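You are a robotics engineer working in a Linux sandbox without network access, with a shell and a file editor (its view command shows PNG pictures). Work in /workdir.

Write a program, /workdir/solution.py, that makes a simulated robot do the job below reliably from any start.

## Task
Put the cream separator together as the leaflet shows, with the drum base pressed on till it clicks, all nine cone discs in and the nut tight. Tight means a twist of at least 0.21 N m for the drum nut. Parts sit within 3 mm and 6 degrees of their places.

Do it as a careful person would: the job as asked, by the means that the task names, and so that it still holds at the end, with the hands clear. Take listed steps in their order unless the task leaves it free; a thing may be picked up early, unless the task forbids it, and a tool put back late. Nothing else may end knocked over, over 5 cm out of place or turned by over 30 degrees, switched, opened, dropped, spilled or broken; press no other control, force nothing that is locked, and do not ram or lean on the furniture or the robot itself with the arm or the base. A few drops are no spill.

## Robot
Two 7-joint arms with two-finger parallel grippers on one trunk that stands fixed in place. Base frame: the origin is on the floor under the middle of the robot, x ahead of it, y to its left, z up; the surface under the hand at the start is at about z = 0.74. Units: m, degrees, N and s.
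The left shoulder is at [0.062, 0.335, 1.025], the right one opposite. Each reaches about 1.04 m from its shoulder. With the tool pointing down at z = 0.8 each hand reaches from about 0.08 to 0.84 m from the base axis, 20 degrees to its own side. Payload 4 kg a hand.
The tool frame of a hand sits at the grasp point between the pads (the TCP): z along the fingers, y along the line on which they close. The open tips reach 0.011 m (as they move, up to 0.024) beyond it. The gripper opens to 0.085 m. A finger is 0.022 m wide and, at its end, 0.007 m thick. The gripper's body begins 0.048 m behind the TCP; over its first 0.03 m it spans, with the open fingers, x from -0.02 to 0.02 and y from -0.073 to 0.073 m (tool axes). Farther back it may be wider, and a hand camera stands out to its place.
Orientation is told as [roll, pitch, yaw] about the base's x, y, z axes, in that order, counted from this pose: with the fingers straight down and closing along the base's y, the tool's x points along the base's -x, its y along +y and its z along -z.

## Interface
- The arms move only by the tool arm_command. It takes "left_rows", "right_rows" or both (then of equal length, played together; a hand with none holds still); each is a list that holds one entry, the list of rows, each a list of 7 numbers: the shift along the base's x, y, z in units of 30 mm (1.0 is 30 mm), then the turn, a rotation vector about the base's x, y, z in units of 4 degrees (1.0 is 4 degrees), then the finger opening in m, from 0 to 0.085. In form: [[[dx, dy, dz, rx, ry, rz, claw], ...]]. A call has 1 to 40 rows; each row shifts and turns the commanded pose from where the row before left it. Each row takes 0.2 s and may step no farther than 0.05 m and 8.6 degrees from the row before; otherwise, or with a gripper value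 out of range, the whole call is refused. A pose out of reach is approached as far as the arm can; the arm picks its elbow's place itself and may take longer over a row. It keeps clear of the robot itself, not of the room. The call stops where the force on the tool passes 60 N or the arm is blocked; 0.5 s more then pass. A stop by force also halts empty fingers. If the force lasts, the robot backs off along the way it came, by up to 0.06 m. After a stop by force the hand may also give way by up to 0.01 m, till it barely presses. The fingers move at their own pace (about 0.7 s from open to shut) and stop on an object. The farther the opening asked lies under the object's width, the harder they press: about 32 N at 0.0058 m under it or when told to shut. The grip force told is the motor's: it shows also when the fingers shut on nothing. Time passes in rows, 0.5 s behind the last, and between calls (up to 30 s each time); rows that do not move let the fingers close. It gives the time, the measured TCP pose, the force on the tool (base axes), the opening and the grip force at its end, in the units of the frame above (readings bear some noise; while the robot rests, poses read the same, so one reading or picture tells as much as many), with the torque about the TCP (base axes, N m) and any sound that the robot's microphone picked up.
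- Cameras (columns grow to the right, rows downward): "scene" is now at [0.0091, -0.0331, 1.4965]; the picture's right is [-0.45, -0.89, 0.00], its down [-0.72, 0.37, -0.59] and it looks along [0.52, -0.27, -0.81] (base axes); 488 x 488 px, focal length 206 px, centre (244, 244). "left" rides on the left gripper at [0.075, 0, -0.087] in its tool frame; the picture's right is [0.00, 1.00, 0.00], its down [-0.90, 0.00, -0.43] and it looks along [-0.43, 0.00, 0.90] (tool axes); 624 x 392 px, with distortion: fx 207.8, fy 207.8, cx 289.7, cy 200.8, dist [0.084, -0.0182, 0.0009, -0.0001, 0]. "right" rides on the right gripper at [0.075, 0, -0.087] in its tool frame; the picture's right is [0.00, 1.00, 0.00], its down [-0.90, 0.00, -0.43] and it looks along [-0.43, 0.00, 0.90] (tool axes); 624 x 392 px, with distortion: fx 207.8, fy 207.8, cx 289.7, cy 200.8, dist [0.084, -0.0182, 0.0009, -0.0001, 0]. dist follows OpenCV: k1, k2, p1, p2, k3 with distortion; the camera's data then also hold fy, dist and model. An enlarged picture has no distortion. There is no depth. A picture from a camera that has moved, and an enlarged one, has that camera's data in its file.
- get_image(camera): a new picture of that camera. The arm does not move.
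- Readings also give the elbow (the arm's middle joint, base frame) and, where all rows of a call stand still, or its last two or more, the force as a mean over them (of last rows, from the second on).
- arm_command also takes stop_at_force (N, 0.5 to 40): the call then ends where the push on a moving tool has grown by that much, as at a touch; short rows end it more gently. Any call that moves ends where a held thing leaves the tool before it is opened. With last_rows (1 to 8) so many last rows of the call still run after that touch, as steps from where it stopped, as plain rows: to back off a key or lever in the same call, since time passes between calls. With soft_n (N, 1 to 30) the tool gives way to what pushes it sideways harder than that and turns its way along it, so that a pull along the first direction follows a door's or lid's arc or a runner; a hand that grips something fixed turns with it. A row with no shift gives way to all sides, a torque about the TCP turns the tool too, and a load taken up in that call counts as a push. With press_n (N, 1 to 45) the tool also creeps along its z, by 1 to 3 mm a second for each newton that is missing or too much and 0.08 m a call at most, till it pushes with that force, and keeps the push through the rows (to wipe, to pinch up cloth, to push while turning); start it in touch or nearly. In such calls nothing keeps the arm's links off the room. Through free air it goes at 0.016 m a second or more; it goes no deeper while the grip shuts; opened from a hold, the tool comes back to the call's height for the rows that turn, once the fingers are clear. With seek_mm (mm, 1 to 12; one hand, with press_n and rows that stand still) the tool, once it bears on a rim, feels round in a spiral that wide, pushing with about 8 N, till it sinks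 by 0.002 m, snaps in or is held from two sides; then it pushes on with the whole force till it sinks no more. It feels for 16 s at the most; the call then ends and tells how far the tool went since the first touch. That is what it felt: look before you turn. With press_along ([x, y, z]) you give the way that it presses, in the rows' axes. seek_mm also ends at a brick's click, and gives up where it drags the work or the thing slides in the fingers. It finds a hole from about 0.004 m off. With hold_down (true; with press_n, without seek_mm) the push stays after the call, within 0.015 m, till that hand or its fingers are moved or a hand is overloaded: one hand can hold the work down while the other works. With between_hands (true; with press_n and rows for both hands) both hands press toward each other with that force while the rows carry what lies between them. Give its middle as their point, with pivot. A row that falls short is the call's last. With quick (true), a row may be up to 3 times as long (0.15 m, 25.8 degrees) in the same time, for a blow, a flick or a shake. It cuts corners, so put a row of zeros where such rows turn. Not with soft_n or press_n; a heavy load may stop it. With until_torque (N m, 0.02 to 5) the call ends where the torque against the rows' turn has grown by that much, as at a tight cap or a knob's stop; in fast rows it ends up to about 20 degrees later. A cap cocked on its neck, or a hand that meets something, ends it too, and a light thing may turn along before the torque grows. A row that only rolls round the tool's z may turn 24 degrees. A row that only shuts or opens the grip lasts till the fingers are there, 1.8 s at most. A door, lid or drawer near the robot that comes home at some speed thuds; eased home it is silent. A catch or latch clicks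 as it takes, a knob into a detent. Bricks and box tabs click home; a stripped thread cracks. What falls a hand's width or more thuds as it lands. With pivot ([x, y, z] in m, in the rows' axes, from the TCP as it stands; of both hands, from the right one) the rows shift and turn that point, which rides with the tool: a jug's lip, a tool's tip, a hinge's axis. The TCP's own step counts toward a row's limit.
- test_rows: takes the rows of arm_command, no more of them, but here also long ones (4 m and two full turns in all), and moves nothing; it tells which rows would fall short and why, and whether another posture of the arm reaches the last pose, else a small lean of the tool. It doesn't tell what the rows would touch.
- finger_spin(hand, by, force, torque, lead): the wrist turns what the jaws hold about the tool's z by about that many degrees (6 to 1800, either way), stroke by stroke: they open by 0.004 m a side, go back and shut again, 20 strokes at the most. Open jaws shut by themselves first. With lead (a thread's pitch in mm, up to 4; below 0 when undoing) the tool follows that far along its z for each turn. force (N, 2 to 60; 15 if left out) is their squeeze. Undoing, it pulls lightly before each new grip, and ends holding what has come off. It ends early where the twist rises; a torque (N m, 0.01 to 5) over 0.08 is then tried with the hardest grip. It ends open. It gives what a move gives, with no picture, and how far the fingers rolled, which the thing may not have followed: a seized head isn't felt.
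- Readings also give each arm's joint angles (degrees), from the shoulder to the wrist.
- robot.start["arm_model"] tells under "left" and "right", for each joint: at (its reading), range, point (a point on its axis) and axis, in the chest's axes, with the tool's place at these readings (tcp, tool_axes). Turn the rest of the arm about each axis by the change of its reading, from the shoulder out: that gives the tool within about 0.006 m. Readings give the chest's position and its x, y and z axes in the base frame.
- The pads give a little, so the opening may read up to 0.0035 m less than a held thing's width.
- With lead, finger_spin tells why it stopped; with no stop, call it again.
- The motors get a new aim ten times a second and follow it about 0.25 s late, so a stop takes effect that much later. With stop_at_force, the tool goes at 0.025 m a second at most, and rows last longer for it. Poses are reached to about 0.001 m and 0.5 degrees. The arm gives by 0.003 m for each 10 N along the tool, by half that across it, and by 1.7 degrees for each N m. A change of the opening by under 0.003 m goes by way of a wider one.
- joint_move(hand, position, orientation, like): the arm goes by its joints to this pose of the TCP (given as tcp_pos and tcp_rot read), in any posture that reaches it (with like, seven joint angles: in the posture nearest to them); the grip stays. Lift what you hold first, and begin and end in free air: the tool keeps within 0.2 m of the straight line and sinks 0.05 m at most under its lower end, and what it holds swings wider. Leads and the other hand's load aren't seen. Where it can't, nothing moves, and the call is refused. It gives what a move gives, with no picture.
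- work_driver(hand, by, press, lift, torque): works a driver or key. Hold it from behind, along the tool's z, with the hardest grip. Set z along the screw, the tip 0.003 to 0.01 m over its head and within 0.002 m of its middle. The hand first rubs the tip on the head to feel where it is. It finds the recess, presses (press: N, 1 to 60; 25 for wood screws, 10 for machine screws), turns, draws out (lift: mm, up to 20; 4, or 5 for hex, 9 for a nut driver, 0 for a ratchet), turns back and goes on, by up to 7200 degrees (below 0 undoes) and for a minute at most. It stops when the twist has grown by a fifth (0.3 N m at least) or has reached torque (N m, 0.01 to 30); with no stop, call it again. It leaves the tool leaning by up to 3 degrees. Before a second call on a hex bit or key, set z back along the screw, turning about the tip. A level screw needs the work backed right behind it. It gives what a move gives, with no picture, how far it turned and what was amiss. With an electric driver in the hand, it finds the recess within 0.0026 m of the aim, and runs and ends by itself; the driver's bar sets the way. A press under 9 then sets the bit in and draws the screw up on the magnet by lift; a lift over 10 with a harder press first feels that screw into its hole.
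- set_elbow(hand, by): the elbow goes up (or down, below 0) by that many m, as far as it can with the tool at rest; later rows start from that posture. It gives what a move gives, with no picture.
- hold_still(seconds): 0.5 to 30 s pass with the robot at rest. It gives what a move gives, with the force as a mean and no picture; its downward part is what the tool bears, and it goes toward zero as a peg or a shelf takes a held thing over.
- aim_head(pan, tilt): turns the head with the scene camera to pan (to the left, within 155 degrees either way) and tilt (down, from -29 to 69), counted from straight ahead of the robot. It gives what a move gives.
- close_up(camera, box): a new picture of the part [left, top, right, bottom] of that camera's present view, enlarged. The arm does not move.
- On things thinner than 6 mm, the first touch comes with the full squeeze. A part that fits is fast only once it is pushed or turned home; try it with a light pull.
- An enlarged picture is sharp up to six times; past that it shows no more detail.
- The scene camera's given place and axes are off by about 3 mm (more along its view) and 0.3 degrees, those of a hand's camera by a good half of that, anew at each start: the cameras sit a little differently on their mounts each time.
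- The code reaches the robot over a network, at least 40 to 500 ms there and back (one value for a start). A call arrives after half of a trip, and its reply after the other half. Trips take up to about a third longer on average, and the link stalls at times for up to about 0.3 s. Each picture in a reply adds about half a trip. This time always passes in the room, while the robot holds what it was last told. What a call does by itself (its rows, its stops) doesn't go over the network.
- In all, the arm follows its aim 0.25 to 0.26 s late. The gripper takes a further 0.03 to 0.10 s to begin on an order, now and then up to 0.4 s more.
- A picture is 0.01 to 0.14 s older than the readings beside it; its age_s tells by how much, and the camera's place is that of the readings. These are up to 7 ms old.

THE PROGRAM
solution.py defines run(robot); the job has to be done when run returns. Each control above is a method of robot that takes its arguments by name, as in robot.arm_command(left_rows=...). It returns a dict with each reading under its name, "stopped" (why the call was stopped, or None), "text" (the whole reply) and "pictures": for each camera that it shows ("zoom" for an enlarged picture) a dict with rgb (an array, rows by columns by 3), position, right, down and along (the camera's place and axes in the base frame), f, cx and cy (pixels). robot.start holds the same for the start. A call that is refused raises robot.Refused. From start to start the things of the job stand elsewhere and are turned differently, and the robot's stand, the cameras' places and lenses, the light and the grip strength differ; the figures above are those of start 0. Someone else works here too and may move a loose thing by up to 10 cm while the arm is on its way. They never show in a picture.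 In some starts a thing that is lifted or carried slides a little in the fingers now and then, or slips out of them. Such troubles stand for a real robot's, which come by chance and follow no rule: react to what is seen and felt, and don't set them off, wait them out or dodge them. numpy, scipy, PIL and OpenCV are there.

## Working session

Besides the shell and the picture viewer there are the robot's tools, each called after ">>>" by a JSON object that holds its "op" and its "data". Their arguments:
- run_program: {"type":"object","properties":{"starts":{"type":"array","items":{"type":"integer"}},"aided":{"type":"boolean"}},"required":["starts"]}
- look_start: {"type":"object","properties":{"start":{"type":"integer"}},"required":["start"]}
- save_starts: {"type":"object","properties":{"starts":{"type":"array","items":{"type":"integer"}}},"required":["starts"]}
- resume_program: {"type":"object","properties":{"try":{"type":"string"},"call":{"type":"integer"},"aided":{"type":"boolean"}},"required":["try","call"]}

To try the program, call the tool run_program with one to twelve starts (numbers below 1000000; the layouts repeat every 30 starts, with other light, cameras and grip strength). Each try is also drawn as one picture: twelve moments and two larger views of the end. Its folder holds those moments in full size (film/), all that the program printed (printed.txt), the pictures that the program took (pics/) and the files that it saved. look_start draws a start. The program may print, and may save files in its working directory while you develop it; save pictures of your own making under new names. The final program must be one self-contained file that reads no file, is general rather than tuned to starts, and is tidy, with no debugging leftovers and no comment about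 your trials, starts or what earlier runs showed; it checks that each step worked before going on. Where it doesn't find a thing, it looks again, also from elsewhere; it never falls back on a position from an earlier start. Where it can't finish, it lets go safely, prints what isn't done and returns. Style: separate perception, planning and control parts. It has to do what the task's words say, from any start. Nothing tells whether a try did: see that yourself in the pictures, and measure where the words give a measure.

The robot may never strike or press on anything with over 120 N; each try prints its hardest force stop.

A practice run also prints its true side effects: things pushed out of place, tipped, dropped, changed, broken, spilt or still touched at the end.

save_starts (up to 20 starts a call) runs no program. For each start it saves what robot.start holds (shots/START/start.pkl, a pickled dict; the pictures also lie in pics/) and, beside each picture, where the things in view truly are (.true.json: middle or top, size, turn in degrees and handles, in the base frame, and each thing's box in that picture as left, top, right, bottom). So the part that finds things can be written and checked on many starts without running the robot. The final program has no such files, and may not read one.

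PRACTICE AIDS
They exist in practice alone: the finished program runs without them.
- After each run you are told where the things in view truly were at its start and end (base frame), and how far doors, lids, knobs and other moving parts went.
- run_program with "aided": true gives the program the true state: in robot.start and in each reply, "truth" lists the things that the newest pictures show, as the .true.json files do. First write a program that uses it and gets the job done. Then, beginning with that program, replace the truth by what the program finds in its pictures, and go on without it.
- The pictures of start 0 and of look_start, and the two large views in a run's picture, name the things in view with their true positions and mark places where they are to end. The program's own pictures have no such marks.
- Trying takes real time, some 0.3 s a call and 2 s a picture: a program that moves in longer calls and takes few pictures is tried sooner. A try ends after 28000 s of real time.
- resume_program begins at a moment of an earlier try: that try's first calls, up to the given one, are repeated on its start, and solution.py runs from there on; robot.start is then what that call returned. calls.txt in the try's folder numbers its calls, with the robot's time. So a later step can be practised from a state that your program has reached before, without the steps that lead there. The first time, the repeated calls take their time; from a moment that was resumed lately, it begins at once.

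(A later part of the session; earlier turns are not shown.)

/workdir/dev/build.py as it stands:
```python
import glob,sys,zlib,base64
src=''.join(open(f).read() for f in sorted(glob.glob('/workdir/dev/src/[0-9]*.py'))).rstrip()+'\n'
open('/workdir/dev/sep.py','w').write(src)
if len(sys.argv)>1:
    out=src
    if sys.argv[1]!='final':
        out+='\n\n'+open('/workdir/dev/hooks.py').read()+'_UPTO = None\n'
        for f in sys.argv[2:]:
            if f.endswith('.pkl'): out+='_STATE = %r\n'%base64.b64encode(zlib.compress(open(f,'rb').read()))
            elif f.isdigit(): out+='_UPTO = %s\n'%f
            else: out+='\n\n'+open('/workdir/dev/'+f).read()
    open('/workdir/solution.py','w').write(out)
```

```bash
cd /workdir/runs; ls | sed 's/_start/ /' | awk '{printf "%s:%s(%d) ", $1,$2,$2%30}'; echo; cd /workdir/dev; sed -n 330,574p src/40_planning.py
```

```text
002:1(1) 003:1(1) 004:1(1) 005:1(1) 006:1(1) 007:0(0) 007:10(10) 007:11(11) 007:12(12) 007:2(2) 007:3(3) 007:4(4) 007:5(5) 007:6(6) 007:7(7) 007:8(8) 007:9(9) 008:0(0) 009:0(0) 010:0(0) 010:4(4) 011:0(0) 011:4(4) 012:4(4) 013:1(1) 013:2(2) 013:3(3) 013:4(4) 014:1(1) 015:1(1) 015:2(2) 016:1(1) 017:5(5) 017:6(6) 018:5(5) 019:6(6) 019:7(7) 020:8(8) 020:9(9) 021:10(10) 021:11(11) 022:12(12) 022:13(13) 023:14(14) 023:15(15) 023:16(16) 023:17(17) 024:18(18) 024:19(19) 024:30(0) 024:31(1) 024:32(2) 024:33(3) 024:34(4) 024:35(5) 024:36(6) 024:37(7) 024:42(12) 024:43(13) 025:18(18) 025:30(0) 025:33(3) 025:42(12) 025:61(1) 025:62(2) 025:64(4) 025:65(5) 025:66(6) 025:67(7) 025:73(13) 025:79(19) 026:61(1) 026:66(6) 026:73(13) 026:79(19) 026:91(1) 026:96(6) 

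def free_way_in(part, grip, bench):
    """The room that the open hand has on its way down to this grip."""
    hand = part.pose @ grip.hand @ hand_points(grip.opening)
    points = np.concatenate([hand + height * UP for height in (0, 6, 12, 20, 30)])
    if (clearance(points, [part], 3) < 0.4 or clearance(points + 2 * UP, bench.ground, 3) < 0
            or clearance(part.pose @ grip.hand @ fingers(round(grip.width)).skin(4.0), [part], 3) < -1.6):
        return 0.0
    return min(clearance(points, bench.standing(part), 12), headroom(hand, part.middle, bench))


def ranked(reach, part, candidates, bench, hand_now):
    """The grips that this arm can reach over the ground, as (cost, grip), the easiest first."""
    candidates = list(filter(None, (over_ground(grip, part, bench) for grip in candidates)))
    if not candidates:
        return []
    hands = part.pose @ batch([grip.hand for grip in candidates])
    costs = ([grip.cost for grip in candidates] + reach.strain(hands) + reach.strain(hands.shifted(HOVER * UP))
             + angle_between(hands.R[..., 1], hand_now.R[:, 1]) / 180)
    return [(costs[index], candidates[index]) for index in np.argsort(costs) if np.isfinite(costs[index])]


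def can_carry(reach, start, end, points, bench):
    """Whether a clear way between these poses of the hand stays within the arm's reach."""
    legs = plan_route(reach, start, end, reach.winding(end) - reach.winding(start), points, bench.obstacles(), True)
    return bool(legs) and np.isinf(reach.strain(batch([pose for leg in legs for pose in way_along(*leg)]))).sum() < 2


def plan_grip(reach, part, goal, bench, hand_now, most_cost=np.inf):
    """The best grip with which this arm can take the part and bring it to the goal: (cost, grip) or None."""
    bench, best = bench.without(part), None
    for cost, grip in ranked(reach, part, grips(part), bench, hand_now):
        if cost >= most_cost:
            break
        hand, load = part.pose @ grip.hand, Thing(part.shape, grip.hand.inverse)
        setting = plan_setting(reach, goal, load, grip.width + 8, bench, hand)
        if setting and cost + setting[0] < most_cost and (room := free_way_in(part, grip, bench)) > 1.5:
            cost += setting[0] + 6 / room - 0.5
            staged = goal.poses[setting[1]].shifted(goal.staging * UP) @ grip.hand
            if cost < most_cost and can_carry(reach, hand, staged, hand_points(grip.width, load), bench):
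                most_cost, best = cost, (cost, grip)
    return best


def can_swing(reach, hand, points, bench):
    """Whether the hand can turn about its TCP from upright to this pose."""
    poses = sweep(hand.aligned(UP), hand, 0, np.linspace(0, 1, 13))
    return (all(np.isfinite(reach.strain(pose)) for pose in poses)
            and all(clearance(pose @ points, bench.obstacles(), 21) > 20 for pose in poses[::-2]))


def meeting_poses(giver, taker, giving, taking):
    """Poses of a part in the air at which two arms can reach these hand poses on it, the easiest first."""
    level = Pose().aligned(taking.axis - giving.axis).R.T
    side = np.sign(taker.shoulder[1])
    turns = np.array([turned(yaw=yaw) @ turned(roll=-90 * side) @ turned(yaw=spin) @ level
                      for yaw, spin in product((-25, 0, 25), ALL_ROUND)])
    places = np.array(list(product((380, 470), (-240, -120, 0, 120), (900, 980, 1060, 1140))))
    poses = Pose(np.repeat(places, len(turns), axis=0), np.tile(turns, (len(places), 1, 1)))
    costs = poses.p[:, 2] / 150
    for reach, hands in ((giver, poses @ giving), (taker, poses @ taking)):
        costs = costs + reach.strain(hands) + reach.strain(hands.raised(WITHDRAWN))
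        costs[hands.tilt > 105] = np.inf
    return [poses[index] for index in np.argsort(costs)[:150] if np.isfinite(costs[index])]


def plan_handover(giver, taker, load, width, goal, bench):
    """Where the load is passed on, and the other hand's grip that gets it to the goal: (pose, grip) or None."""
    giving, options = load.pose.inverse, []
    for grip in round_grips(load.shape):
        points = grip.hand @ np.concatenate([hand_points(grip.opening), fingers(round(grip.width)).skin(4.0)])
        ways = [points + back * way for back in (0, 15, 40) for way in (grip.hand.axis, -giving.axis)]
        room = clearance(np.concatenate(ways), hand_body(giving, width) + hand_body(giving, width + 10), 15)
        if room > 4:
            options.append((grip.cost + 20 / room, grip))
    onward = (grip for _, grip in sorted(options, key=lambda option: option[0])
              if plan_setting(taker, goal, Thing(load.shape, grip.hand.inverse), grip.width + 8, bench, Pose()))
    for grip in islice(onward, 6):
        for pose in meeting_poses(giver, taker, giving, grip.hand):
            if all(can_swing(reach, (pose @ hand).raised(back), hand_points(70, Thing(load.shape, hand.inverse)), bench)
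                   for (reach, hand), back in product(((giver, giving), (taker, grip.hand)), (0, WITHDRAWN))):
                return pose, grip
    return None


def plan_rescue(giver, taker, part, goal, bench, hand_now):
    """A grip with which one arm can take a fallen part and pass it to the other: (cost, grip) or None."""
    bench, options = bench.without(part), []
    for cost, grip in ranked(giver, part, rescue_grips(part), bench, hand_now):
        room = free_way_in(part, grip, bench)
        if room > 1.5:
            options.append((cost + 6 / room, grip))
        if len(options) > 20:
            break
    for cost, grip in sorted(options, key=lambda option: option[0])[::4]:
        if plan_handover(giver, taker, Thing(part.shape, grip.hand.inverse), grip.width, goal, bench):
            return cost, grip
    return None


def lowest_release(hand, openings, bench):
    """How far over this pose the hand has to stay to be clear of the stack and the ground, or None."""
    tips = hand @ np.concatenate([fingers(round(opening)).skin(4.0) for opening in openings])
    skin = np.concatenate([thing.skin() for thing in bench.stack])
    for height in np.arange(0, 60, 1.0):
        if (clearance(tips + height * UP, bench.stack + bench.ground, 3) > 0.5
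                and Thing(PALM, hand.shifted(height * UP)).distance(skin).min() > 3):
            return height
    return None


def plan_nudge(reach, part, seat):
    """Where shut fingers touch the high side of a part that hangs over its seat, and their drag; or None."""
    offset = (part.pose.p - seat.p) * (1, 1, 0)
    outward = unit(offset - 30 * part.pose.axis * (1, 1, 0))
    tips = seat.p * (1, 1, 0) + outward * np.clip(offset @ outward + 31, 33, 38) + top_of([part]) * UP
    hands = yawed(bearing(outward) + np.array([-10, 0, 10, 170, 180, 190]), tips + tip_reach(0) * UP)
    costs = reach.strain(hands) + (0.2, 0, 0.2, 0.2, 0, 0.2)
    drag = -outward * np.clip(offset @ outward + 1, 2.5, tips @ outward - seat.p @ outward - 29.5)
    return (hands[np.argmin(costs)], drag) if np.isfinite(costs.min()) else None


def plan_shove(reach, part, bench):
    """Where shut fingers touch a part that no grip can take, and their way on from there; or None."""
    others, skin = bench.standing(part), part.skin(4.0)
    prop = min(others, key=lambda thing: thing.distance(skin).min())
    away = unit((part.middle - prop.pose.p) * (1, 1, 0))
    for point in skin[np.argsort(-skin @ (UP + away))[:80:4]]:
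        drop = np.clip(point[2] - bench.level(point) - 4, 0, 20)
        for hand in (yawed(bearing(away) + yaw, point + 4 * away + tip_reach(0) * UP) for yaw in (0, 180, 20, 160)):
            way = 32 * away - drop * UP
            points = np.concatenate([hand.shifted(share * way) @ hand_points(0) for share in (0, 0.25, 0.5, 1)])
            if reach.strain(hand) < 1.5 and clearance(points, others, 3) > 1:
                return hand, way
    return None


def free_places(part, attitude, bench, near):
    """Poses with this attitude in which the part could lie well clear of the rest, at some places near a point."""
    lying = Pose(-attitude @ part.shape.ball[0] * (part.shape is PLUG), attitude)
    lying.p[2] = -(part.shape.skin() @ attitude[2]).min()
    width = np.hypot(*(lying @ part.shape.skin())[:, :2].T).max() + 6
    outline = cv2.convexHull(np.concatenate([mat.skin(100.0) for mat in bench.mats])[:, :2].astype(np.float32))

    def free(spot):
        cover = spot + np.concatenate([round_points(radius, 10, 24) for radius in (width, width / 2, 0)])
        return (cv2.pointPolygonTest(outline, tuple(spot[:2]), True) > width and (bench.level(cover) == spot[2]).all()
                and clearance(cover, bench.standing(part), 40) > 20 and clearance(cover, bench.stack[:1], 70) > 50)

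    spots = []
    for spot in sorted(bench.spots(near, 480.0, 30.0), key=lambda spot: np.linalg.norm(spot - near)):
        if len(spots) < 6 and all(np.linalg.norm(spot - other) > 65 for other in spots) and free(spot):
            spots.append(spot)
    return [yawed(heading, spot) @ lying for spot in spots
            for heading in (ALL_ROUND[::2] if part.shape in HEADINGS or lying.tilt > 10 else [0])]


def at_rest(part):
    """The attitude in which a part is laid down."""
    if part.shape is PLUG:
        return turned(pitch=92.7) @ turned(yaw=180 * (part.pose.R[2, 0] > 0))
    return np.eye(3)


# Lines of sight in the hand's frame that pass the fingers; the last one passes any load too.
AHEAD, TO_LEFT, TO_RIGHT, BESIDE = unit(np.array([(24, 0, -100), (20, 70, -100), (20, -70, -100), (-8, 75, -100)]))


def plan_view(reach, eye, point, sight, points, bench, hand_now, earlier=()):
    """A pose of the hand, unlike the earlier ones, at which the sight from its camera ends at the point, or None."""
    options = []
    for lean, yaw in product((-15, 0, 15, 30, 45), ALL_ROUND):
        turn = turned(pitch=lean, yaw=yaw)
        hand = Pose(point - turn @ (eye + sight), turn)
        cost = reach.strain(hand) + abs(lean) / 45 + np.linalg.norm(hand_now.step_to(hand)[3:]) / 180
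        for other in earlier:
            cost += 3 * np.exp(-(np.linalg.norm(other.step_to(hand)[3:]) / 70) ** 2)
            cost += 3 * np.exp(-(angle_between(other @ eye - point, hand @ eye - point) / 22) ** 2)
        options.append((cost, hand))
    for cost, hand in sorted(options, key=lambda option: option[0]):
        if np.isfinite(cost) and clearance(hand @ points, bench.obstacles()) > 20:
            return hand
    return None


def sweep(start, end, turn, shares):
    """Poses at these shares of the straight way from start to end, on which the hand yaws by `turn`."""
    step = start.step_to(end.stepped(np.r_[0, 0, 0, -turn * UP]))
    swings = Rotation.from_rotvec(np.outer(shares, step[3:]), degrees=True).as_matrix()
    return list(Pose(start.p + np.outer(shares, step[:3]), yawed(turn * shares).R @ swings @ start.R))


def way_along(start, end, turn):
    """Poses close to each other all along a straight move."""
    steps = np.linalg.norm(end.p - start.p) / 15, abs(turn) / 8, angle_between(start.axis, end.axis) / 4
    return sweep(start, end, turn, np.linspace(0, 1, int(max(steps)) + 2))


def plan_route(reach, start, end, turn, points, obstacles, keep_low):
    """The clear way up, across and down that suits the arm best, as legs (from, to, yaw), or None.

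    Where a leaning hand cannot go so high, it crosses upright. With `keep_low` it rises to a high end only near it.
    The way across may bulge away from the shoulder or toward it.
    """
    def clear(pose):
        return clearance(pose @ points, obstacles, 13) > 12

    def lifted(pose, level):
        return pose.shifted(max(level - pose.p[2], 0) * UP)

    def stops(pose, level, upright):
        if not upright or pose.tilt < 3:
            return [pose, lifted(pose, level)]
        free = next(filter(clear, (pose.shifted(height * UP) for height in range(0, 150, 15))), pose)
        return [pose, free, lifted(free.aligned(UP), level)]

    def routes():
        back = (start.p - end.p) * (1, 1, 0)
        for level in np.arange(start.p[2] + 10, end.p[2] - 30, 10) if keep_low else ():
            feet = (end.shifted(gap * unit(back) + (level - end.p[2]) * UP)
                    for gap in np.arange(60, min(np.linalg.norm(back) - 20, 200), 15))
            for foot in islice(filter(clear, feet), 0, 3, 2):
                yield [start, lifted(start, level)], [foot, lifted(foot, end.p[2]), end]
        low, high = sorted((start.p[2], end.p[2]))
        for level, upright in product([*np.arange(high, high + 300, 15), *np.arange(high, low, -30)], (False, True)):
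            yield stops(start, level, upright), stops(end, level, upright)[::-1]

    def across(one, other, bulge):
        middle, = sweep(one, other, turn, np.array([0.5]))
        middle.p += bulge * unit((middle.p - reach.shoulder) * (1, 1, 0))
        return [(one, middle, turn / 2), (middle, other, turn / 2)] if bulge else [(one, other, turn)]

    best, least_faults = None, np.inf
    for bulge, (first, last) in product((0, 110, -110, -200), routes()):
        legs = [*zip(first, first[1:], [0, 0]), *across(first[-1], last[0], bulge), *zip(last, last[1:], [0, 0])]
        faults = reach.faults(batch([pose for leg in legs for pose in way_along(*leg)[1:]])) + abs(bulge) / 30
        crossing = [leg for leg in legs if np.abs(leg[0].step_to(leg[1])[[0, 1, 3, 4, 5]]).max() > 0.1
                    or leg in legs[1:-1]]
        if faults < least_faults and all(clear(pose) for leg in crossing for pose in way_along(*leg)):
            best, least_faults = legs, faults
        if least_faults <= abs(bulge) / 30:
            break
    return best
```

```bash
cd /workdir/dev; python3 build.py dev && python3 -c "import ast;ast.parse(open('/workdir/solution.py').read())" && cat hooks.py && (nohup python3 kin.py 'drum base' 0 2 024_start18 024_start19 024_start30 024_start31 024_start33 024_start35 024_start42 024_start43 > /workdir/v/kin1.txt 2>&1 &) ; sleep 200; cat /workdir/v/kin1.txt
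```

```text
# ---- development hooks (not part of the final program)
import pickle as _pk, base64 as _b64, io as _io, zlib as _z, sys as _sys, traceback as _tb, time as _time, copy as _copy
np.set_printoptions(precision=1, suppress=True, linewidth=200)
_SH = {k: v for k, v in list(globals().items()) if isinstance(v, Shape)}
_LOG = open('log.txt', 'w'); _N = [0]; _FITS = []; _JOB = [None]
def _p(*a):
    _LOG.write(' '.join(map(str, a)) + '\n'); _LOG.flush()
def _ps(p): return f'({p.p[0]:.1f},{p.p[1]:.1f},{p.p[2]:.1f} t{p.tilt:.1f} h{p.heading:.1f})'
def _enc(o):
    if isinstance(o, Shape):
        for k, v in _SH.items():
            if v is o: return ('#S', k)
        return ('#B', o.name, [[list(map(float, c)) for c in b] for b in o.blocks])
    if isinstance(o, Pose): return ('#P', o.p.tolist(), o.R.tolist())
    if isinstance(o, np.ndarray): return ('#A', o.tolist(), str(o.dtype))
    if isinstance(o, np.generic): return o.item()
    if isinstance(o, (Thing, Camera, Bench, Slack, Reach)): return ('#O', type(o).__name__, _enc(o.__dict__))
    if isinstance(o, dict): return {k: _enc(v) for k, v in o.items()}
    if isinstance(o, (list, tuple)): return [_enc(v) for v in o]
    return o
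def _dec(o):
    if isinstance(o, tuple):
        if o[0] == '#S': return _SH[o[1]]
        if o[0] == '#B': return Shape(o[1], blocks=tuple((tuple(a), tuple(b)) for a, b in o[2]))
        if o[0] == '#P': return Pose(o[1], o[2])
        if o[0] == '#A': return np.array(o[1], o[2])
        x = object.__new__(globals()[o[1]]); x.__dict__.update(_dec(o[2])); return x
    if isinstance(o, dict): return {k: _dec(v) for k, v in o.items()}
    if isinstance(o, list): return [_dec(v) for v in o]
    return o
def _where():
    return '>'.join(f.name for f in _tb.extract_stack()[:-2] if not f.name.startswith(('_', '<')) and f.name not in ('run', 'play', 'call', 'go', 'main', 'view', 'close_up'))[-60:]
_call = Link.call
_CMD = {}
def _logged(self, control, **k):
    _N[0] += 1
    before = self.readings
    r = _call(self, control, **k)
    if control == 'close_up':
        z = r['pictures']['zoom']; z['n'] = _N[0]; z['hand'] = k['camera']
    o = {a: b for a, b in k.items() if not a.endswith('rows') and a != 'hand'}
    side = 'left' if 'left_rows' in k or k.get('hand') == 'left' else 'right'
    if 'left_tcp_pos' in r and control != 'close_up':
        pos = np.array(r[side + '_tcp_pos']) * 1000
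        if control == 'arm_command':
            _CMD[side] = _CMD.get(side, np.array(before[side + '_tcp_pos']) * 1000) + 30 * np.array(k[side + '_rows'][0])[:, :3].sum(0)
        off = pos - _CMD.get(side, pos)
        if r['stopped'] or 'press_n' in k or control != 'arm_command': _CMD[side] = pos
        tail = ' '.join(l for l in r['text'].split('\n') if not l.startswith(('left_', 'right_', 'time', 'chest', 'head pan', 'left joints allow', 'right joints allow')))
        tail = tail.replace("the commanded pose now lies on the row's line, as far along as the tool got", '').replace('the force on the tool changed by as much as was asked', 'TOUCH')
        _p(_N[0], f"{r['time']:.0f}s", _where()[-28:], '' if control == 'arm_command' else control, side[0], pos, np.round(r[side + '_tcp_rot']).astype(int), 'F', np.array(r[side + '_force']), f"w{r[side + '_gripper_width'] * 1000:.1f}", 'q', np.round(r[side + '_joint angles'][2:]).astype(int), o or '', tail[:400])
    return r
Link.call = _logged
_vinit = View.__init__
def _view(self, picture, camera):
    _vinit(self, picture, camera); self.n = picture.get('n'); self.raw = picture
    if self.n: _pk.dump((dict(picture), _enc(camera)), open(f'view{self.n:04d}.pkl', 'wb'))
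View.__init__ = _view
_fit = fit
def fit(views, guess, slack, others=(), pivot=None, tries=60):
    f = _fit(views, guess, slack, others, pivot, tries)
    w = _where()
    if 'search' not in w:
        s = guess.pose.step_to(f.pose)
        _p('   fit', w.split('>')[-2] if w.endswith('>fit') else w.split('>')[-1], [v.n for v in views], guess.shape.name, _ps(f.pose), 'step', s, f'm{f.match:.2f} s{f.seen:.2f}')
        _FITS.append(dict(views=[v.n for v in views], where=w, guess=_enc(guess), slack=_enc(slack), others=_enc(list(others)), pivot=_enc(pivot), tries=tries, pose=_enc(f.pose), match=f.match, hiders=[_enc(v.hiders) for v in views], cams=[_enc(v.camera) for v in views]))
    return f
def _checkpoint(job, tag):
    st = dict(bench=job.bench, arm=job.arm.side, extra={k: v for k, v in job.__dict__.items() if k not in ('link', 'arms', 'arm', 'bench', 'random')}, sounds=job.link.sounds,
              arms={s: {k: (v if k != 'lens' else {a: b for a, b in v.items() if a != 'rgb'}) for k, v in a.__dict__.items() if k != 'link'} for s, a in job.arms.items()})
    _pk.dump((_N[0], tag, _enc(st)), open(f'state{_N[0]:04d}.pkl', 'wb')); _pk.dump(_FITS, open('fits.pkl', 'wb'))
    _p('== checkpoint', _N[0], tag)
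def _restore(robot, blob):
    n, tag, st = _pk.loads(_z.decompress(_b64.b64decode(blob))); st = _dec(st); _N[0] = n
    job = object.__new__(Job); job.link = Link(robot); job.arms = {}; job.bench = st['bench']; job.fastened = False; job.__dict__.update(st['extra']); job.random = np.random.default_rng(0); job.link.sounds = st.get('sounds', [])
    if 'left_tcp_pos' not in robot.start: job.link.call('hold_still', seconds=0.5)
    for s, d in st['arms'].items():
        a = object.__new__(Arm); a.__dict__.update(d); a.reach.__dict__.setdefault('shunned', []); a.__dict__.setdefault('swung', False); a.link = job.link; a.lens['rgb'] = np.zeros((392, 624, 3), np.uint8); job.arms[s] = a
    job.arm = job.arms[st['arm']]
    return job
_mount = Job.mount
def _mount_logged(self):
    _JOB[0] = self; _checkpoint(self, self.bench.to_mount[0].name)
    _mount(self)
    t = self.bench.stack[-1]; b = self.bench.stack[0]; rel = b.pose.inverse @ t.pose
    _p('## placed', t.shape.name, _ps(rel), self.arm.side)
Job.mount = _mount_logged
_print = print
def print(*a):
    _p('!!', *a); _print(*a)
    if _sys.exc_info()[0] not in (None, Setback): _p(_tb.format_exc()); _print('EXCEPTION')
_STATE = None
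024_start18 0 47s least 12  lay drum nut True right [488. -81. 748.] | lay plug True right [ 503. -720.  758.] | ins r lean 75 w34 rel 0.0 | ins r lean 0 w10 rel 0.0
024_start18 1 68s least 13  lay drum nut True right [488. -81. 748.] | ins r lean 60 w34 rel 0.0
024_start19 0 38s least 12  ins r lean 0 w10 rel 0.0
024_start19 1 41s least 9  ins r lean 0 w10 rel 0.0
```

>>> {"op": "run_program", "data": {"starts": [120,123,128,129,130,131,132,134,135,136,137,138]}}

```text
start 120: the program ran to its end; ended at 1025 s after 389 calls; force stops 0; side effects: none; picture: runs/027_start120/film.png
truly, at the start (base frame, m): separator base middle [0.488, -0.28, 0.794], turned -85.0 degrees; sealing ring middle [0.364, 0.125, 0.759], turned -90.0 degrees; cone disc middle [0.449, 0.125, 0.771], turned -90.0 degrees; cone disc middle [0.449, 0.037, 0.771], turned -90.0 degrees; cone disc middle [0.449, -0.051, 0.771], turned -90.0 degrees; cone disc middle [0.535, 0.125, 0.771], turned -90.0 degrees; cone disc middle [0.535, 0.037, 0.771], turned -90.0 degrees; cone disc middle [0.535, -0.051, 0.771], turned -90.0 degrees; cone disc middle [0.62, 0.125, 0.771], turned -90.0 degrees; cone disc middle [0.62, 0.037, 0.771], turned -90.0 degrees; cone disc middle [0.62, -0.051, 0.771], turned -90.0 degrees; top disc middle [0.62, -0.139, 0.779], turned -90.0 degrees; drum hood middle [0.332, -0.049, 0.785], turned 63.0 degrees; milk spout middle [0.398, -0.47, 0.764], turned -5.0 degrees; cream spout middle [0.382, -0.66, 0.764], turned -5.0 degrees; float chamber middle [0.668, -0.692, 0.765], turned 74.0 degrees
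truly, at the end (base frame, m): separator base middle [0.488, -0.28, 0.794], turned -85.0 degrees; sealing ring middle [0.488, -0.279, 0.808], turned -81.0 degrees; cone disc middle [0.488, -0.28, 0.844], turned -83.0 degrees; cone disc middle [0.489, -0.279, 0.832], turned -84.0 degrees; cone disc middle [0.489, -0.279, 0.82], turned -86.0 degrees; cone disc middle [0.488, -0.28, 0.848], turned -75.0 degrees; cone disc middle [0.489, -0.28, 0.836], turned -84.0 degrees; cone disc middle [0.489, -0.279, 0.824], turned -85.0 degrees; cone disc middle [0.488, -0.279, 0.852], turned -83.0 degrees; cone disc middle [0.489, -0.279, 0.84], turned -83.0 degrees; cone disc middle [0.488, -0.28, 0.828], turned -85.0 degrees; top disc middle [0.488, -0.279, 0.864], turned -84.0 degrees; drum hood middle [0.489, -0.28, 0.846], turned 67.0 degrees; milk spout middle [0.473, -0.263, 0.859], turned -135.0 degrees; cream spout middle [0.476, -0.299, 0.885], turned -35.0 degrees; float chamber middle [0.49, -0.28, 0.913], turned 67.0 degrees
Setback: the bowl is not where it was.
The separator is put together.

start 123: the program ran to its end; ended at 1206 s after 405 calls; force stops 0; side effects: none; picture: runs/027_start123/film.png
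truly, at the start (base frame, m): separator base middle [0.608, -0.281, 0.794], turned -90.0 degrees; sealing ring middle [0.462, 0.133, 0.759], turned -89.0 degrees; cone disc middle [0.548, 0.134, 0.771], turned -89.0 degrees; cone disc middle [0.549, 0.046, 0.771], turned -89.0 degrees; cone disc middle [0.55, -0.042, 0.771], turned -89.0 degrees; cone disc middle [0.633, 0.135, 0.771], turned -89.0 degrees; cone disc middle [0.634, 0.047, 0.771], turned -89.0 degrees; cone disc middle [0.635, -0.041, 0.771], turned -89.0 degrees; cone disc middle [0.718, 0.136, 0.771], turned -89.0 degrees; cone disc middle [0.719, 0.048, 0.771], turned -89.0 degrees; cone disc middle [0.72, -0.04, 0.771], turned -89.0 degrees; top disc middle [0.722, -0.128, 0.779], turned -89.0 degrees; drum hood middle [0.456, -0.077, 0.785], turned -69.0 degrees; milk spout middle [0.491, -0.474, 0.764], turned -10.0 degrees; cream spout middle [0.538, -0.803, 0.76], turned 84.0 degrees; float chamber middle [0.729, -0.689, 0.766], turned -40.0 degrees
truly, at the end (base frame, m): separator base middle [0.608, -0.281, 0.794], turned -90.0 degrees; sealing ring middle [0.609, -0.281, 0.808], turned -90.0 degrees; cone disc middle [0.609, -0.281, 0.848], turned -89.0 degrees; cone disc middle [0.609, -0.281, 0.836], turned -89.0 degrees; cone disc middle [0.609, -0.281, 0.824], turned -90.0 degrees; cone disc middle [0.609, -0.282, 0.844], turned -90.0 degrees; cone disc middle [0.609, -0.281, 0.832], turned -89.0 degrees; cone disc middle [0.609, -0.281, 0.82], turned -90.0 degrees; cone disc middle [0.609, -0.281, 0.852], turned -89.0 degrees; cone disc middle [0.609, -0.282, 0.84], turned -90.0 degrees; cone disc middle [0.609, -0.281, 0.828], turned -84.0 degrees; drum hood middle [0.61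, -0.281, 0.846], turned -69.0 degrees; milk spout middle [0.594, -0.263, 0.859], turned -140.0 degrees; cream spout middle [0.594, -0.299, 0.885], turned -40.0 degrees; float chamber middle [0.61, -0.282, 0.913], turned -41.0 degrees; milk float middle [0.609, -0.282, 0.917], turned -112.0 degrees
Setback: the fingers missed the drum base.
Setback: the drum base is not where it was.
The separator is put together.

start 128: the program ran to its end; ended at 1164 s after 408 calls; force stops 0; side effects: none; picture: runs/027_start128/film.png
truly, at the start (base frame, m): separator base middle [0.582, -0.231, 0.794], turned -88.0 degrees; sealing ring middle [0.413, 0.191, 0.759], turned -90.0 degrees; cone disc middle [0.498, 0.192, 0.771], turned -90.0 degrees; cone disc middle [0.498, 0.104, 0.771], turned -90.0 degrees; cone disc middle [0.498, 0.016, 0.771], turned -90.0 degrees; cone disc middle [0.583, 0.192, 0.771], turned -90.0 degrees; cone disc middle [0.583, 0.104, 0.771], turned -90.0 degrees; cone disc middle [0.584, 0.016, 0.771], turned -90.0 degrees; cone disc middle [0.668, 0.192, 0.771], turned -90.0 degrees; cone disc middle [0.669, 0.104, 0.771], turned -90.0 degrees; cone disc middle [0.669, 0.016, 0.771], turned -90.0 degrees; top disc middle [0.669, -0.072, 0.779], turned -90.0 degrees; drum hood middle [0.405, 0.067, 0.785], turned 71.0 degrees; milk spout middle [0.446, -0.414, 0.764], turned 66.0 degrees; cream spout middle [0.52, -0.632, 0.764], turned 91.0 degrees; float chamber middle [0.684, -0.593, 0.766], turned 17.0 degrees
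truly, at the end (base frame, m): separator base middle [0.582, -0.231, 0.794], turned -88.0 degrees; sealing ring middle [0.583, -0.231, 0.808], turned -88.0 degrees; cone disc middle [0.584, -0.23, 0.848], turned -83.0 degrees; cone disc middle [0.584, -0.23, 0.84], turned -87.0 degrees; cone disc middle [0.583, -0.23, 0.828], turned -94.0 degrees; cone disc middle [0.583, -0.23, 0.844], turned -88.0 degrees; cone disc middle [0.583, -0.23, 0.832], turned -88.0 degrees; cone disc middle [0.583, -0.231, 0.82], turned -91.0 degrees; cone disc middle [0.583, -0.231, 0.852], turned -85.0 degrees; cone disc middle [0.584, -0.231, 0.836], turned -88.0 degrees; cone disc middle [0.583, -0.23, 0.824], turned -88.0 degrees; top disc middle [0.584, -0.23, 0.864], turned -86.0 degrees; drum hood middle [0.584, -0.231, 0.846], turned 72.0 degrees; milk spout middle [0.568, -0.212, 0.859], turned -140.0 degrees; cream spout middle [0.568, -0.248, 0.885], turned -40.0 degrees; float chamber middle [0.584, -0.229, 0.913], turned 19.0 degrees
Setback: the fingers missed the milk spout.
Setback: the milk spout is not where it was.
The separator is put together.

start 129: the program ran to its end; ended at 1098 s after 356 calls; force stops 0; side effects: none; picture: runs/027_start129/film.png
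truly, at the start (base frame, m): separator base middle [0.559, -0.079, 0.794], turned -92.0 degrees; sealing ring middle [0.437, 0.324, 0.759], turned -90.0 degrees; cone disc middle [0.522, 0.323, 0.771], turned -90.0 degrees; cone disc middle [0.522, 0.235, 0.771], turned -90.0 degrees; cone disc middle [0.521, 0.147, 0.771], turned -90.0 degrees; cone disc middle [0.608, 0.323, 0.771], turned -90.0 degrees; cone disc middle [0.607, 0.235, 0.771], turned -90.0 degrees; cone disc middle [0.606, 0.147, 0.771], turned -90.0 degrees; cone disc middle [0.693, 0.322, 0.771], turned -90.0 degrees; cone disc middle [0.692, 0.234, 0.771], turned -90.0 degrees; cone disc middle [0.691, 0.146, 0.771], turned -90.0 degrees; top disc middle [0.691, 0.058, 0.779], turned -90.0 degrees; drum hood middle [0.434, 0.225, 0.785], turned 7.0 degrees; milk spout middle [0.474, -0.311, 0.764], turned 153.0 degrees; cream spout middle [0.399, -0.504, 0.766], turned 100.0 degrees; float chamber middle [0.709, -0.529, 0.765], turned -168.0 degrees
truly, at the end (base frame, m): separator base middle [0.559, -0.079, 0.794], turned -92.0 degrees; sealing ring middle [0.561, -0.079, 0.808], turned -93.0 degrees; cone disc middle [0.56, -0.08, 0.844], turned -94.0 degrees; cone disc middle [0.56, -0.079, 0.832], turned -96.0 degrees; cone disc middle [0.56, -0.08, 0.824], turned -95.0 degrees; cone disc middle [0.561, -0.079, 0.848], turned -94.0 degrees; cone disc middle [0.56, -0.079, 0.836], turned -94.0 degrees; cone disc middle [0.56, -0.079, 0.82], turned -96.0 degrees; cone disc middle [0.56, -0.08, 0.852], turned -93.0 degrees; cone disc middle [0.561, -0.079, 0.84], turned -94.0 degrees; cone disc middle [0.56, -0.079, 0.828], turned -95.0 degrees; top disc middle [0.56, -0.08, 0.864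], turned -94.0 degrees; drum hood middle [0.561, -0.08, 0.846], turned 4.0 degrees; milk spout middle [0.546, -0.061, 0.859], turned -143.0 degrees; cream spout middle [0.545, -0.097, 0.885], turned -43.0 degrees; float chamber middle [0.562, -0.079, 0.913], turned -171.0 degrees
The separator is put together.

start 130: the program ran to its end; ended at 1221 s after 382 calls; force stops 0; side effects: none; picture: runs/027_start130/film.png
truly, at the start (base frame, m): separator base middle [0.564, -0.126, 0.794], turned -93.0 degrees; sealing ring middle [0.414, 0.275, 0.759], turned -90.0 degrees; cone disc middle [0.499, 0.275, 0.771], turned -90.0 degrees; cone disc middle [0.499, 0.187, 0.771], turned -90.0 degrees; cone disc middle [0.499, 0.099, 0.771], turned -90.0 degrees; cone disc middle [0.585, 0.275, 0.771], turned -90.0 degrees; cone disc middle [0.585, 0.187, 0.771], turned -90.0 degrees; cone disc middle [0.585, 0.099, 0.771], turned -90.0 degrees; cone disc middle [0.67, 0.275, 0.771], turned -90.0 degrees; cone disc middle [0.67, 0.187, 0.771], turned -90.0 degrees; cone disc middle [0.67, 0.099, 0.771], turned -90.0 degrees; top disc middle [0.67, 0.011, 0.779], turned -90.0 degrees; drum hood middle [0.414, 0.181, 0.785], turned 0.0 degrees; milk spout middle [0.384, -0.205, 0.762], turned 3.0 degrees; cream spout middle [0.405, -0.507, 0.764], turned 126.0 degrees; float chamber middle [0.685, -0.508, 0.766], turned 106.0 degrees
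truly, at the end (base frame, m): separator base middle [0.564, -0.126, 0.794], turned -93.0 degrees; sealing ring middle [0.564, -0.126, 0.808], turned -93.0 degrees; cone disc middle [0.564, -0.126, 0.848], turned -97.0 degrees; cone disc middle [0.565, -0.126, 0.836], turned -92.0 degrees; cone disc middle [0.565, -0.125, 0.824], turned -98.0 degrees; cone disc middle [0.565, -0.125, 0.844], turned -90.0 degrees; cone disc middle [0.565, -0.126, 0.832], turned -86.0 degrees; cone disc middle [0.565, -0.125, 0.82], turned -96.0 degrees; cone disc middle [0.565, -0.125, 0.852], turned -93.0 degrees; cone disc middle [0.565, -0.126, 0.84], turned -95.0 degrees; cone disc middle [0.565, -0.125, 0.828], turned -92.0 degrees; top disc middle [0.565, -0.126, 0.864], turned -94.0 degrees; drum hood middle [0.566, -0.126, 0.846], turned -4.0 degrees; milk spout middle [0.55, -0.106, 0.859], turned -142.0 degrees; cream spout middle [0.548, -0.141, 0.885], turned -43.0 degrees; float chamber middle [0.564, -0.124, 0.913], turned 103.0 degrees
Setback: the drum nut is not where it was.
The separator is put together.

start 131: the program ran to its end; ended at 3883 s after 926 calls; force stops 0; side effects: none; picture: runs/027_start131/film.png
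truly, at the start (base frame, m): separator base middle [0.569, -0.285, 0.794], turned -97.0 degrees; sealing ring middle [0.431, 0.126, 0.759], turned -92.0 degrees; cone disc middle [0.516, 0.124, 0.771], turned -92.0 degrees; cone disc middle [0.513, 0.036, 0.771], turned -92.0 degrees; cone disc middle [0.511, -0.052, 0.771], turned -92.0 degrees; cone disc middle [0.602, 0.121, 0.771], turned -92.0 degrees; cone disc middle [0.599, 0.033, 0.771], turned -92.0 degrees; cone disc middle [0.596, -0.055, 0.771], turned -92.0 degrees; cone disc middle [0.687, 0.118, 0.771], turned -92.0 degrees; cone disc middle [0.684, 0.03, 0.771], turned -92.0 degrees; cone disc middle [0.681, -0.058, 0.771], turned -92.0 degrees; top disc middle [0.678, -0.146, 0.779], turned -92.0 degrees; drum hood middle [0.546, -0.142, 0.785], turned -161.0 degrees; milk spout middle [0.432, -0.459, 0.764], turned 0.0 degrees; cream spout middle [0.458, -0.691, 0.764], turned -12.0 degrees; float chamber middle [0.707, -0.632, 0.766], turned 21.0 degrees
truly, at the end (base frame, m): separator base middle [0.569, -0.285, 0.794], turned -97.0 degrees; sealing ring middle [0.57, -0.286, 0.808], turned -101.0 degrees; cone disc middle [0.569, -0.285, 0.848], turned -96.0 degrees; cone disc middle [0.569, -0.286, 0.836], turned -100.0 degrees; cone disc middle [0.57, -0.285, 0.824], turned -101.0 degrees; cone disc middle [0.57, -0.286, 0.844], turned -80.0 degrees; cone disc middle [0.569, -0.286, 0.832], turned -100.0 degrees; cone disc middle [0.569, -0.285, 0.82], turned -99.0 degrees; cone disc middle [0.569, -0.285, 0.852], turned -87.0 degrees; cone disc middle [0.57, -0.285, 0.84], turned -82.0 degrees; cone disc middle [0.569, -0.285, 0.828], turned -106.0 degrees; top disc middle [0.569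, -0.285, 0.864], turned -99.0 degrees; drum hood middle [0.57, -0.286, 0.846], turned -170.0 degrees; milk spout middle [0.557, -0.265, 0.859], turned -146.0 degrees; cream spout middle [0.552, -0.3, 0.885], turned -48.0 degrees; float chamber middle [0.57, -0.283, 0.913], turned 24.0 degrees
Setback: the cone disc has shifted in the fingers.
Setback: the drum nut left the fingers.
Setback: the cream spout left the fingers.
Setback: the cream spout is not to be seen.
Setback: the cream spout is not to be seen.
Setback: the cream spout is not to be seen.
Setback: the cream spout is not to be seen.
Setback: the cream spout is not to be seen.
Setback: the fingers did not feel the cream spout.
Setback: the cream spout is not to be seen.
Setback: the cream spout is not to be seen.
Setback: the float chamber left the fingers.
Setback: the plug cannot be brought there.
Setback: the plug cannot be brought there.
Setback: the plug cannot be brought there.
Setback: the plug cannot be brought there.
Setback: the plug cannot be brought there.
Setback: the plug cannot be brought there.
The separator is put together.

start 132: the program ran to its end; ended at 1467 s after 469 calls; force stops 0; side effects: none; picture: runs/027_start132/film.png
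truly, at the start (base frame, m): separator base middle [0.414, -0.177, 0.794], turned 6.0 degrees; sealing ring middle [0.364, 0.225, 0.759], turned -90.0 degrees; cone disc middle [0.449, 0.225, 0.771], turned -90.0 degrees; cone disc middle [0.449, 0.137, 0.771], turned -90.0 degrees; cone disc middle [0.449, 0.049, 0.771], turned -90.0 degrees; cone disc middle [0.535, 0.225, 0.771], turned -90.0 degrees; cone disc middle [0.535, 0.137, 0.771], turned -90.0 degrees; cone disc middle [0.535, 0.049, 0.771], turned -90.0 degrees; cone disc middle [0.62, 0.225, 0.771], turned -90.0 degrees; cone disc middle [0.62, 0.137, 0.771], turned -90.0 degrees; cone disc middle [0.62, 0.049, 0.771], turned -90.0 degrees; top disc middle [0.62, -0.039, 0.779], turned -90.0 degrees; drum hood middle [0.344, 0.076, 0.785], turned 140.0 degrees; milk spout middle [0.381, -0.39, 0.764], turned -3.0 degrees; cream spout middle [0.351, -0.597, 0.764], turned 72.0 degrees; float chamber middle [0.655, -0.631, 0.765], turned -122.0 degrees
truly, at the end (base frame, m): separator base middle [0.414, -0.177, 0.794], turned 6.0 degrees; sealing ring middle [0.414, -0.176, 0.808], turned -84.0 degrees; cone disc middle [0.415, -0.176, 0.844], turned -84.0 degrees; cone disc middle [0.415, -0.176, 0.832], turned -85.0 degrees; cone disc middle [0.415, -0.176, 0.82], turned -86.0 degrees; cone disc middle [0.414, -0.177, 0.848], turned -85.0 degrees; cone disc middle [0.415, -0.176, 0.836], turned -85.0 degrees; cone disc middle [0.414, -0.176, 0.824], turned -84.0 degrees; cone disc middle [0.414, -0.177, 0.852], turned -85.0 degrees; cone disc middle [0.414, -0.176, 0.84], turned -85.0 degrees; cone disc middle [0.414, -0.177, 0.828], turned -84.0 degrees; top disc middle [0.414, -0.176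, 0.864], turned -86.0 degrees; drum hood middle [0.414, -0.176, 0.846], turned 145.0 degrees; milk spout middle [0.399, -0.194, 0.859], turned -42.0 degrees; cream spout middle [0.435, -0.189, 0.885], turned 56.0 degrees; float chamber middle [0.416, -0.175, 0.913], turned -129.0 degrees
Setback: the milk spout left the fingers.
Setback: the float chamber left the fingers.
Setback: the bowl left the fingers.
Setback: the fingers missed the plug.
Setback: the plug is not where it was.
Setback: the plug left the fingers.
Setback: the plug left the fingers.
The separator is put together.

start 134: the program ran to its end; ended at 984 s after 377 calls; force stops 0; side effects: none; picture: runs/027_start134/film.png
truly, at the start (base frame, m): separator base middle [0.458, -0.28, 0.794], turned -92.0 degrees; sealing ring middle [0.314, 0.125, 0.759], turned -90.0 degrees; cone disc middle [0.399, 0.125, 0.771], turned -90.0 degrees; cone disc middle [0.399, 0.037, 0.771], turned -90.0 degrees; cone disc middle [0.399, -0.051, 0.771], turned -90.0 degrees; cone disc middle [0.485, 0.125, 0.771], turned -90.0 degrees; cone disc middle [0.485, 0.037, 0.771], turned -90.0 degrees; cone disc middle [0.485, -0.051, 0.771], turned -90.0 degrees; cone disc middle [0.57, 0.125, 0.771], turned -90.0 degrees; cone disc middle [0.57, 0.037, 0.771], turned -90.0 degrees; cone disc middle [0.57, -0.051, 0.771], turned -90.0 degrees; top disc middle [0.57, -0.139, 0.779], turned -90.0 degrees; drum hood middle [0.313, -0.336, 0.777], turned -110.0 degrees; milk spout middle [0.339, -0.496, 0.764], turned 129.0 degrees; cream spout middle [0.488, -0.842, 0.756], turned 1.0 degrees; float chamber middle [0.661, -0.651, 0.763], turned -43.0 degrees
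truly, at the end (base frame, m): separator base middle [0.458, -0.28, 0.794], turned -92.0 degrees; sealing ring middle [0.459, -0.28, 0.808], turned -93.0 degrees; cone disc middle [0.459, -0.28, 0.848], turned -91.0 degrees; cone disc middle [0.459, -0.28, 0.836], turned -92.0 degrees; cone disc middle [0.458, -0.281, 0.824], turned -93.0 degrees; cone disc middle [0.459, -0.28, 0.844], turned -90.0 degrees; cone disc middle [0.459, -0.281, 0.832], turned -94.0 degrees; cone disc middle [0.459, -0.28, 0.82], turned -91.0 degrees; cone disc middle [0.459, -0.28, 0.852], turned -91.0 degrees; cone disc middle [0.458, -0.281, 0.84], turned -90.0 degrees; cone disc middle [0.459, -0.28, 0.828], turned -94.0 degrees; top disc middle [0.459, -0.28, 0.864], turned -92.0 degrees; drum hood middle [0.458, -0.281, 0.846], turned -107.0 degrees; milk spout middle [0.444, -0.261, 0.859], turned -141.0 degrees; cream spout middle [0.444, -0.298, 0.885], turned -42.0 degrees; float chamber middle [0.461, -0.28, 0.913], turned -43.0 degrees
The separator is put together.

start 135: the program ran to its end; ended at 995 s after 370 calls; force stops 0; side effects: none; picture: runs/027_start135/film.png
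truly, at the start (base frame, m): separator base middle [0.467, -0.292, 0.794], turned -90.0 degrees; sealing ring middle [0.309, 0.135, 0.759], turned -88.0 degrees; cone disc middle [0.395, 0.137, 0.771], turned -88.0 degrees; cone disc middle [0.397, 0.049, 0.771], turned -88.0 degrees; cone disc middle [0.399, -0.039, 0.771], turned -88.0 degrees; cone disc middle [0.48, 0.139, 0.771], turned -88.0 degrees; cone disc middle [0.482, 0.051, 0.771], turned -88.0 degrees; cone disc middle [0.485, -0.037, 0.771], turned -88.0 degrees; cone disc middle [0.565, 0.142, 0.771], turned -88.0 degrees; cone disc middle [0.568, 0.054, 0.771], turned -88.0 degrees; cone disc middle [0.57, -0.034, 0.771], turned -88.0 degrees; top disc middle [0.572, -0.122, 0.779], turned -88.0 degrees; drum hood middle [0.277, 0.008, 0.785], turned -136.0 degrees; milk spout middle [0.296, -0.463, 0.764], turned -173.0 degrees; cream spout middle [0.393, -0.811, 0.761], turned -3.0 degrees; float chamber middle [0.56, -0.802, 0.763], turned 180.0 degrees
truly, at the end (base frame, m): separator base middle [0.467, -0.292, 0.794], turned -90.0 degrees; sealing ring middle [0.467, -0.293, 0.808], turned -88.0 degrees; cone disc middle [0.467, -0.292, 0.848], turned -85.0 degrees; cone disc middle [0.468, -0.292, 0.836], turned -87.0 degrees; cone disc middle [0.468, -0.292, 0.824], turned -87.0 degrees; cone disc middle [0.468, -0.292, 0.844], turned -87.0 degrees; cone disc middle [0.467, -0.293, 0.832], turned -84.0 degrees; cone disc middle [0.467, -0.292, 0.82], turned -91.0 degrees; cone disc middle [0.468, -0.293, 0.852], turned -91.0 degrees; cone disc middle [0.468, -0.292, 0.84], turned -86.0 degrees; cone disc middle [0.468, -0.292, 0.828], turned -88.0 degrees; top disc middle [0.468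, -0.292, 0.864], turned -82.0 degrees; milk spout middle [0.453, -0.273, 0.859], turned -141.0 degrees; cream spout middle [0.453, -0.309, 0.885], turned -40.0 degrees; float chamber middle [0.468, -0.292, 0.913], turned -180.0 degrees; milk float middle [0.468, -0.291, 0.917], turned 102.0 degrees
The separator is put together.

start 136: the program ran to its end; ended at 1451 s after 470 calls; force stops 0; side effects: none; picture: runs/027_start136/film.png
truly, at the start (base frame, m): separator base middle [0.552, -0.182, 0.794], turned -90.0 degrees; sealing ring middle [0.402, 0.215, 0.759], turned -85.0 degrees; cone disc middle [0.487, 0.222, 0.771], turned -85.0 degrees; cone disc middle [0.494, 0.134, 0.771], turned -85.0 degrees; cone disc middle [0.501, 0.047, 0.771], turned -85.0 degrees; cone disc middle [0.572, 0.229, 0.771], turned -85.0 degrees; cone disc middle [0.579, 0.141, 0.771], turned -85.0 degrees; cone disc middle [0.586, 0.053, 0.771], turned -85.0 degrees; cone disc middle [0.657, 0.236, 0.771], turned -85.0 degrees; cone disc middle [0.664, 0.148, 0.771], turned -85.0 degrees; cone disc middle [0.671, 0.06, 0.771], turned -85.0 degrees; top disc middle [0.678, -0.027, 0.779], turned -85.0 degrees; drum hood middle [0.396, -0.206, 0.777], turned -158.0 degrees; milk spout middle [0.402, -0.356, 0.764], turned -178.0 degrees; cream spout middle [0.42, -0.59, 0.764], turned 14.0 degrees; float chamber middle [0.728, -0.508, 0.764], turned 171.0 degrees
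truly, at the end (base frame, m): separator base middle [0.552, -0.182, 0.794], turned -90.0 degrees; sealing ring middle [0.553, -0.182, 0.808], turned -88.0 degrees; cone disc middle [0.552, -0.182, 0.844], turned -89.0 degrees; cone disc middle [0.553, -0.182, 0.832], turned -91.0 degrees; cone disc middle [0.553, -0.182, 0.82], turned -84.0 degrees; cone disc middle [0.553, -0.182, 0.848], turned -46.0 degrees; cone disc middle [0.554, -0.182, 0.836], turned -89.0 degrees; cone disc middle [0.554, -0.182, 0.824], turned -84.0 degrees; cone disc middle [0.553, -0.182, 0.852], turned -85.0 degrees; cone disc middle [0.554, -0.182, 0.84], turned -75.0 degrees; cone disc middle [0.553, -0.182, 0.828], turned -90.0 degrees; drum hood middle [0.553, -0.182, 0.846], turned -159.0 degrees; milk spout middle [0.539, -0.164, 0.859], turned -140.0 degrees; cream spout middle [0.539, -0.201, 0.885], turned -39.0 degrees; float chamber middle [0.555, -0.182, 0.913], turned 171.0 degrees; milk float middle [0.556, -0.182, 0.917], turned -45.0 degrees
Setback: the cone disc left the fingers.
Setback: the drum nut is not where it was.
Setback: the plug does not go in.
Setback: the plug does not go in.
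The separator is put together.

start 137: the program ran to its end; ended at 1025 s after 352 calls; force stops 0; side effects: none; picture: runs/027_start137/film.png
truly, at the start (base frame, m): separator base middle [0.506, -0.071, 0.794], turned -91.0 degrees; sealing ring middle [0.364, 0.325, 0.759], turned -90.0 degrees; cone disc middle [0.449, 0.325, 0.771], turned -90.0 degrees; cone disc middle [0.449, 0.237, 0.771], turned -90.0 degrees; cone disc middle [0.449, 0.149, 0.771], turned -90.0 degrees; cone disc middle [0.534, 0.325, 0.771], turned -90.0 degrees; cone disc middle [0.535, 0.237, 0.771], turned -90.0 degrees; cone disc middle [0.535, 0.149, 0.771], turned -90.0 degrees; cone disc middle [0.62, 0.325, 0.771], turned -90.0 degrees; cone disc middle [0.62, 0.237, 0.771], turned -90.0 degrees; cone disc middle [0.62, 0.149, 0.771], turned -90.0 degrees; top disc middle [0.62, 0.061, 0.779], turned -90.0 degrees; drum hood middle [0.35, 0.132, 0.785], turned -163.0 degrees; milk spout middle [0.382, -0.256, 0.764], turned -2.0 degrees; cream spout middle [0.338, -0.495, 0.764], turned -34.0 degrees; float chamber middle [0.679, -0.433, 0.764], turned -105.0 degrees
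truly, at the end (base frame, m): separator base middle [0.506, -0.071, 0.794], turned -91.0 degrees; sealing ring middle [0.507, -0.072, 0.808], turned -92.0 degrees; cone disc middle [0.507, -0.071, 0.848], turned -92.0 degrees; cone disc middle [0.507, -0.072, 0.836], turned -92.0 degrees; cone disc middle [0.507, -0.072, 0.824], turned -92.0 degrees; cone disc middle [0.507, -0.071, 0.844], turned -92.0 degrees; cone disc middle [0.507, -0.071, 0.832], turned -92.0 degrees; cone disc middle [0.506, -0.071, 0.82], turned -92.0 degrees; cone disc middle [0.506, -0.071, 0.852], turned -92.0 degrees; cone disc middle [0.506, -0.071, 0.84], turned -92.0 degrees; cone disc middle [0.507, -0.072, 0.828], turned -92.0 degrees; top disc middle [0.506, -0.071, 0.864], turned -92.0 degrees; drum hood middle [0.507, -0.071, 0.846], turned -166.0 degrees; milk spout middle [0.492, -0.053, 0.859], turned -141.0 degrees; cream spout middle [0.492, -0.089, 0.885], turned -41.0 degrees; float chamber middle [0.507, -0.072, 0.913], turned -106.0 degrees
The separator is put together.

start 138: the program ran to its end; ended at 1464 s after 485 calls; force stops 0; side effects: none; picture: runs/027_start138/film.png
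truly, at the start (base frame, m): separator base middle [0.497, -0.275, 0.794], turned -87.0 degrees; sealing ring middle [0.292, 0.146, 0.759], turned -89.0 degrees; cone disc middle [0.377, 0.147, 0.771], turned -89.0 degrees; cone disc middle [0.378, 0.059, 0.771], turned -89.0 degrees; cone disc middle [0.379, -0.029, 0.771], turned -89.0 degrees; cone disc middle [0.462, 0.149, 0.771], turned -89.0 degrees; cone disc middle [0.463, 0.061, 0.771], turned -89.0 degrees; cone disc middle [0.465, -0.027, 0.771], turned -89.0 degrees; cone disc middle [0.547, 0.15, 0.771], turned -89.0 degrees; cone disc middle [0.549, 0.062, 0.771], turned -89.0 degrees; cone disc middle [0.55, -0.026, 0.771], turned -89.0 degrees; top disc middle [0.551, -0.114, 0.779], turned -89.0 degrees; drum hood middle [0.294, -0.03, 0.785], turned -89.0 degrees; milk spout middle [0.332, -0.48, 0.764], turned 0.0 degrees; cream spout middle [0.323, -0.708, 0.764], turned -44.0 degrees; float chamber middle [0.647, -0.636, 0.763], turned 135.0 degrees
truly, at the end (base frame, m): separator base middle [0.497, -0.275, 0.794], turned -87.0 degrees; sealing ring middle [0.498, -0.275, 0.808], turned -87.0 degrees; cone disc middle [0.499, -0.275, 0.852], turned -86.0 degrees; cone disc middle [0.498, -0.274, 0.84], turned -86.0 degrees; cone disc middle [0.498, -0.275, 0.828], turned -86.0 degrees; cone disc middle [0.499, -0.275, 0.844], turned -88.0 degrees; cone disc middle [0.499, -0.275, 0.832], turned -86.0 degrees; cone disc middle [0.498, -0.275, 0.82], turned -86.0 degrees; cone disc middle [0.499, -0.275, 0.848], turned -87.0 degrees; cone disc middle [0.499, -0.275, 0.836], turned -86.0 degrees; cone disc middle [0.498, -0.275, 0.824], turned -80.0 degrees; top disc middle [0.498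, -0.275, 0.864], turned -86.0 degrees; drum hood middle [0.498, -0.275, 0.846], turned -87.0 degrees; milk spout middle [0.482, -0.259, 0.859], turned -136.0 degrees; cream spout middle [0.484, -0.295, 0.885], turned -37.0 degrees; float chamber middle [0.498, -0.277, 0.913], turned 139.0 degrees
Setback: the plug has shifted in the fingers.
Setback: the plug has shifted in the fingers.
Setback: the plug is not where it was.
The separator is put together.
```

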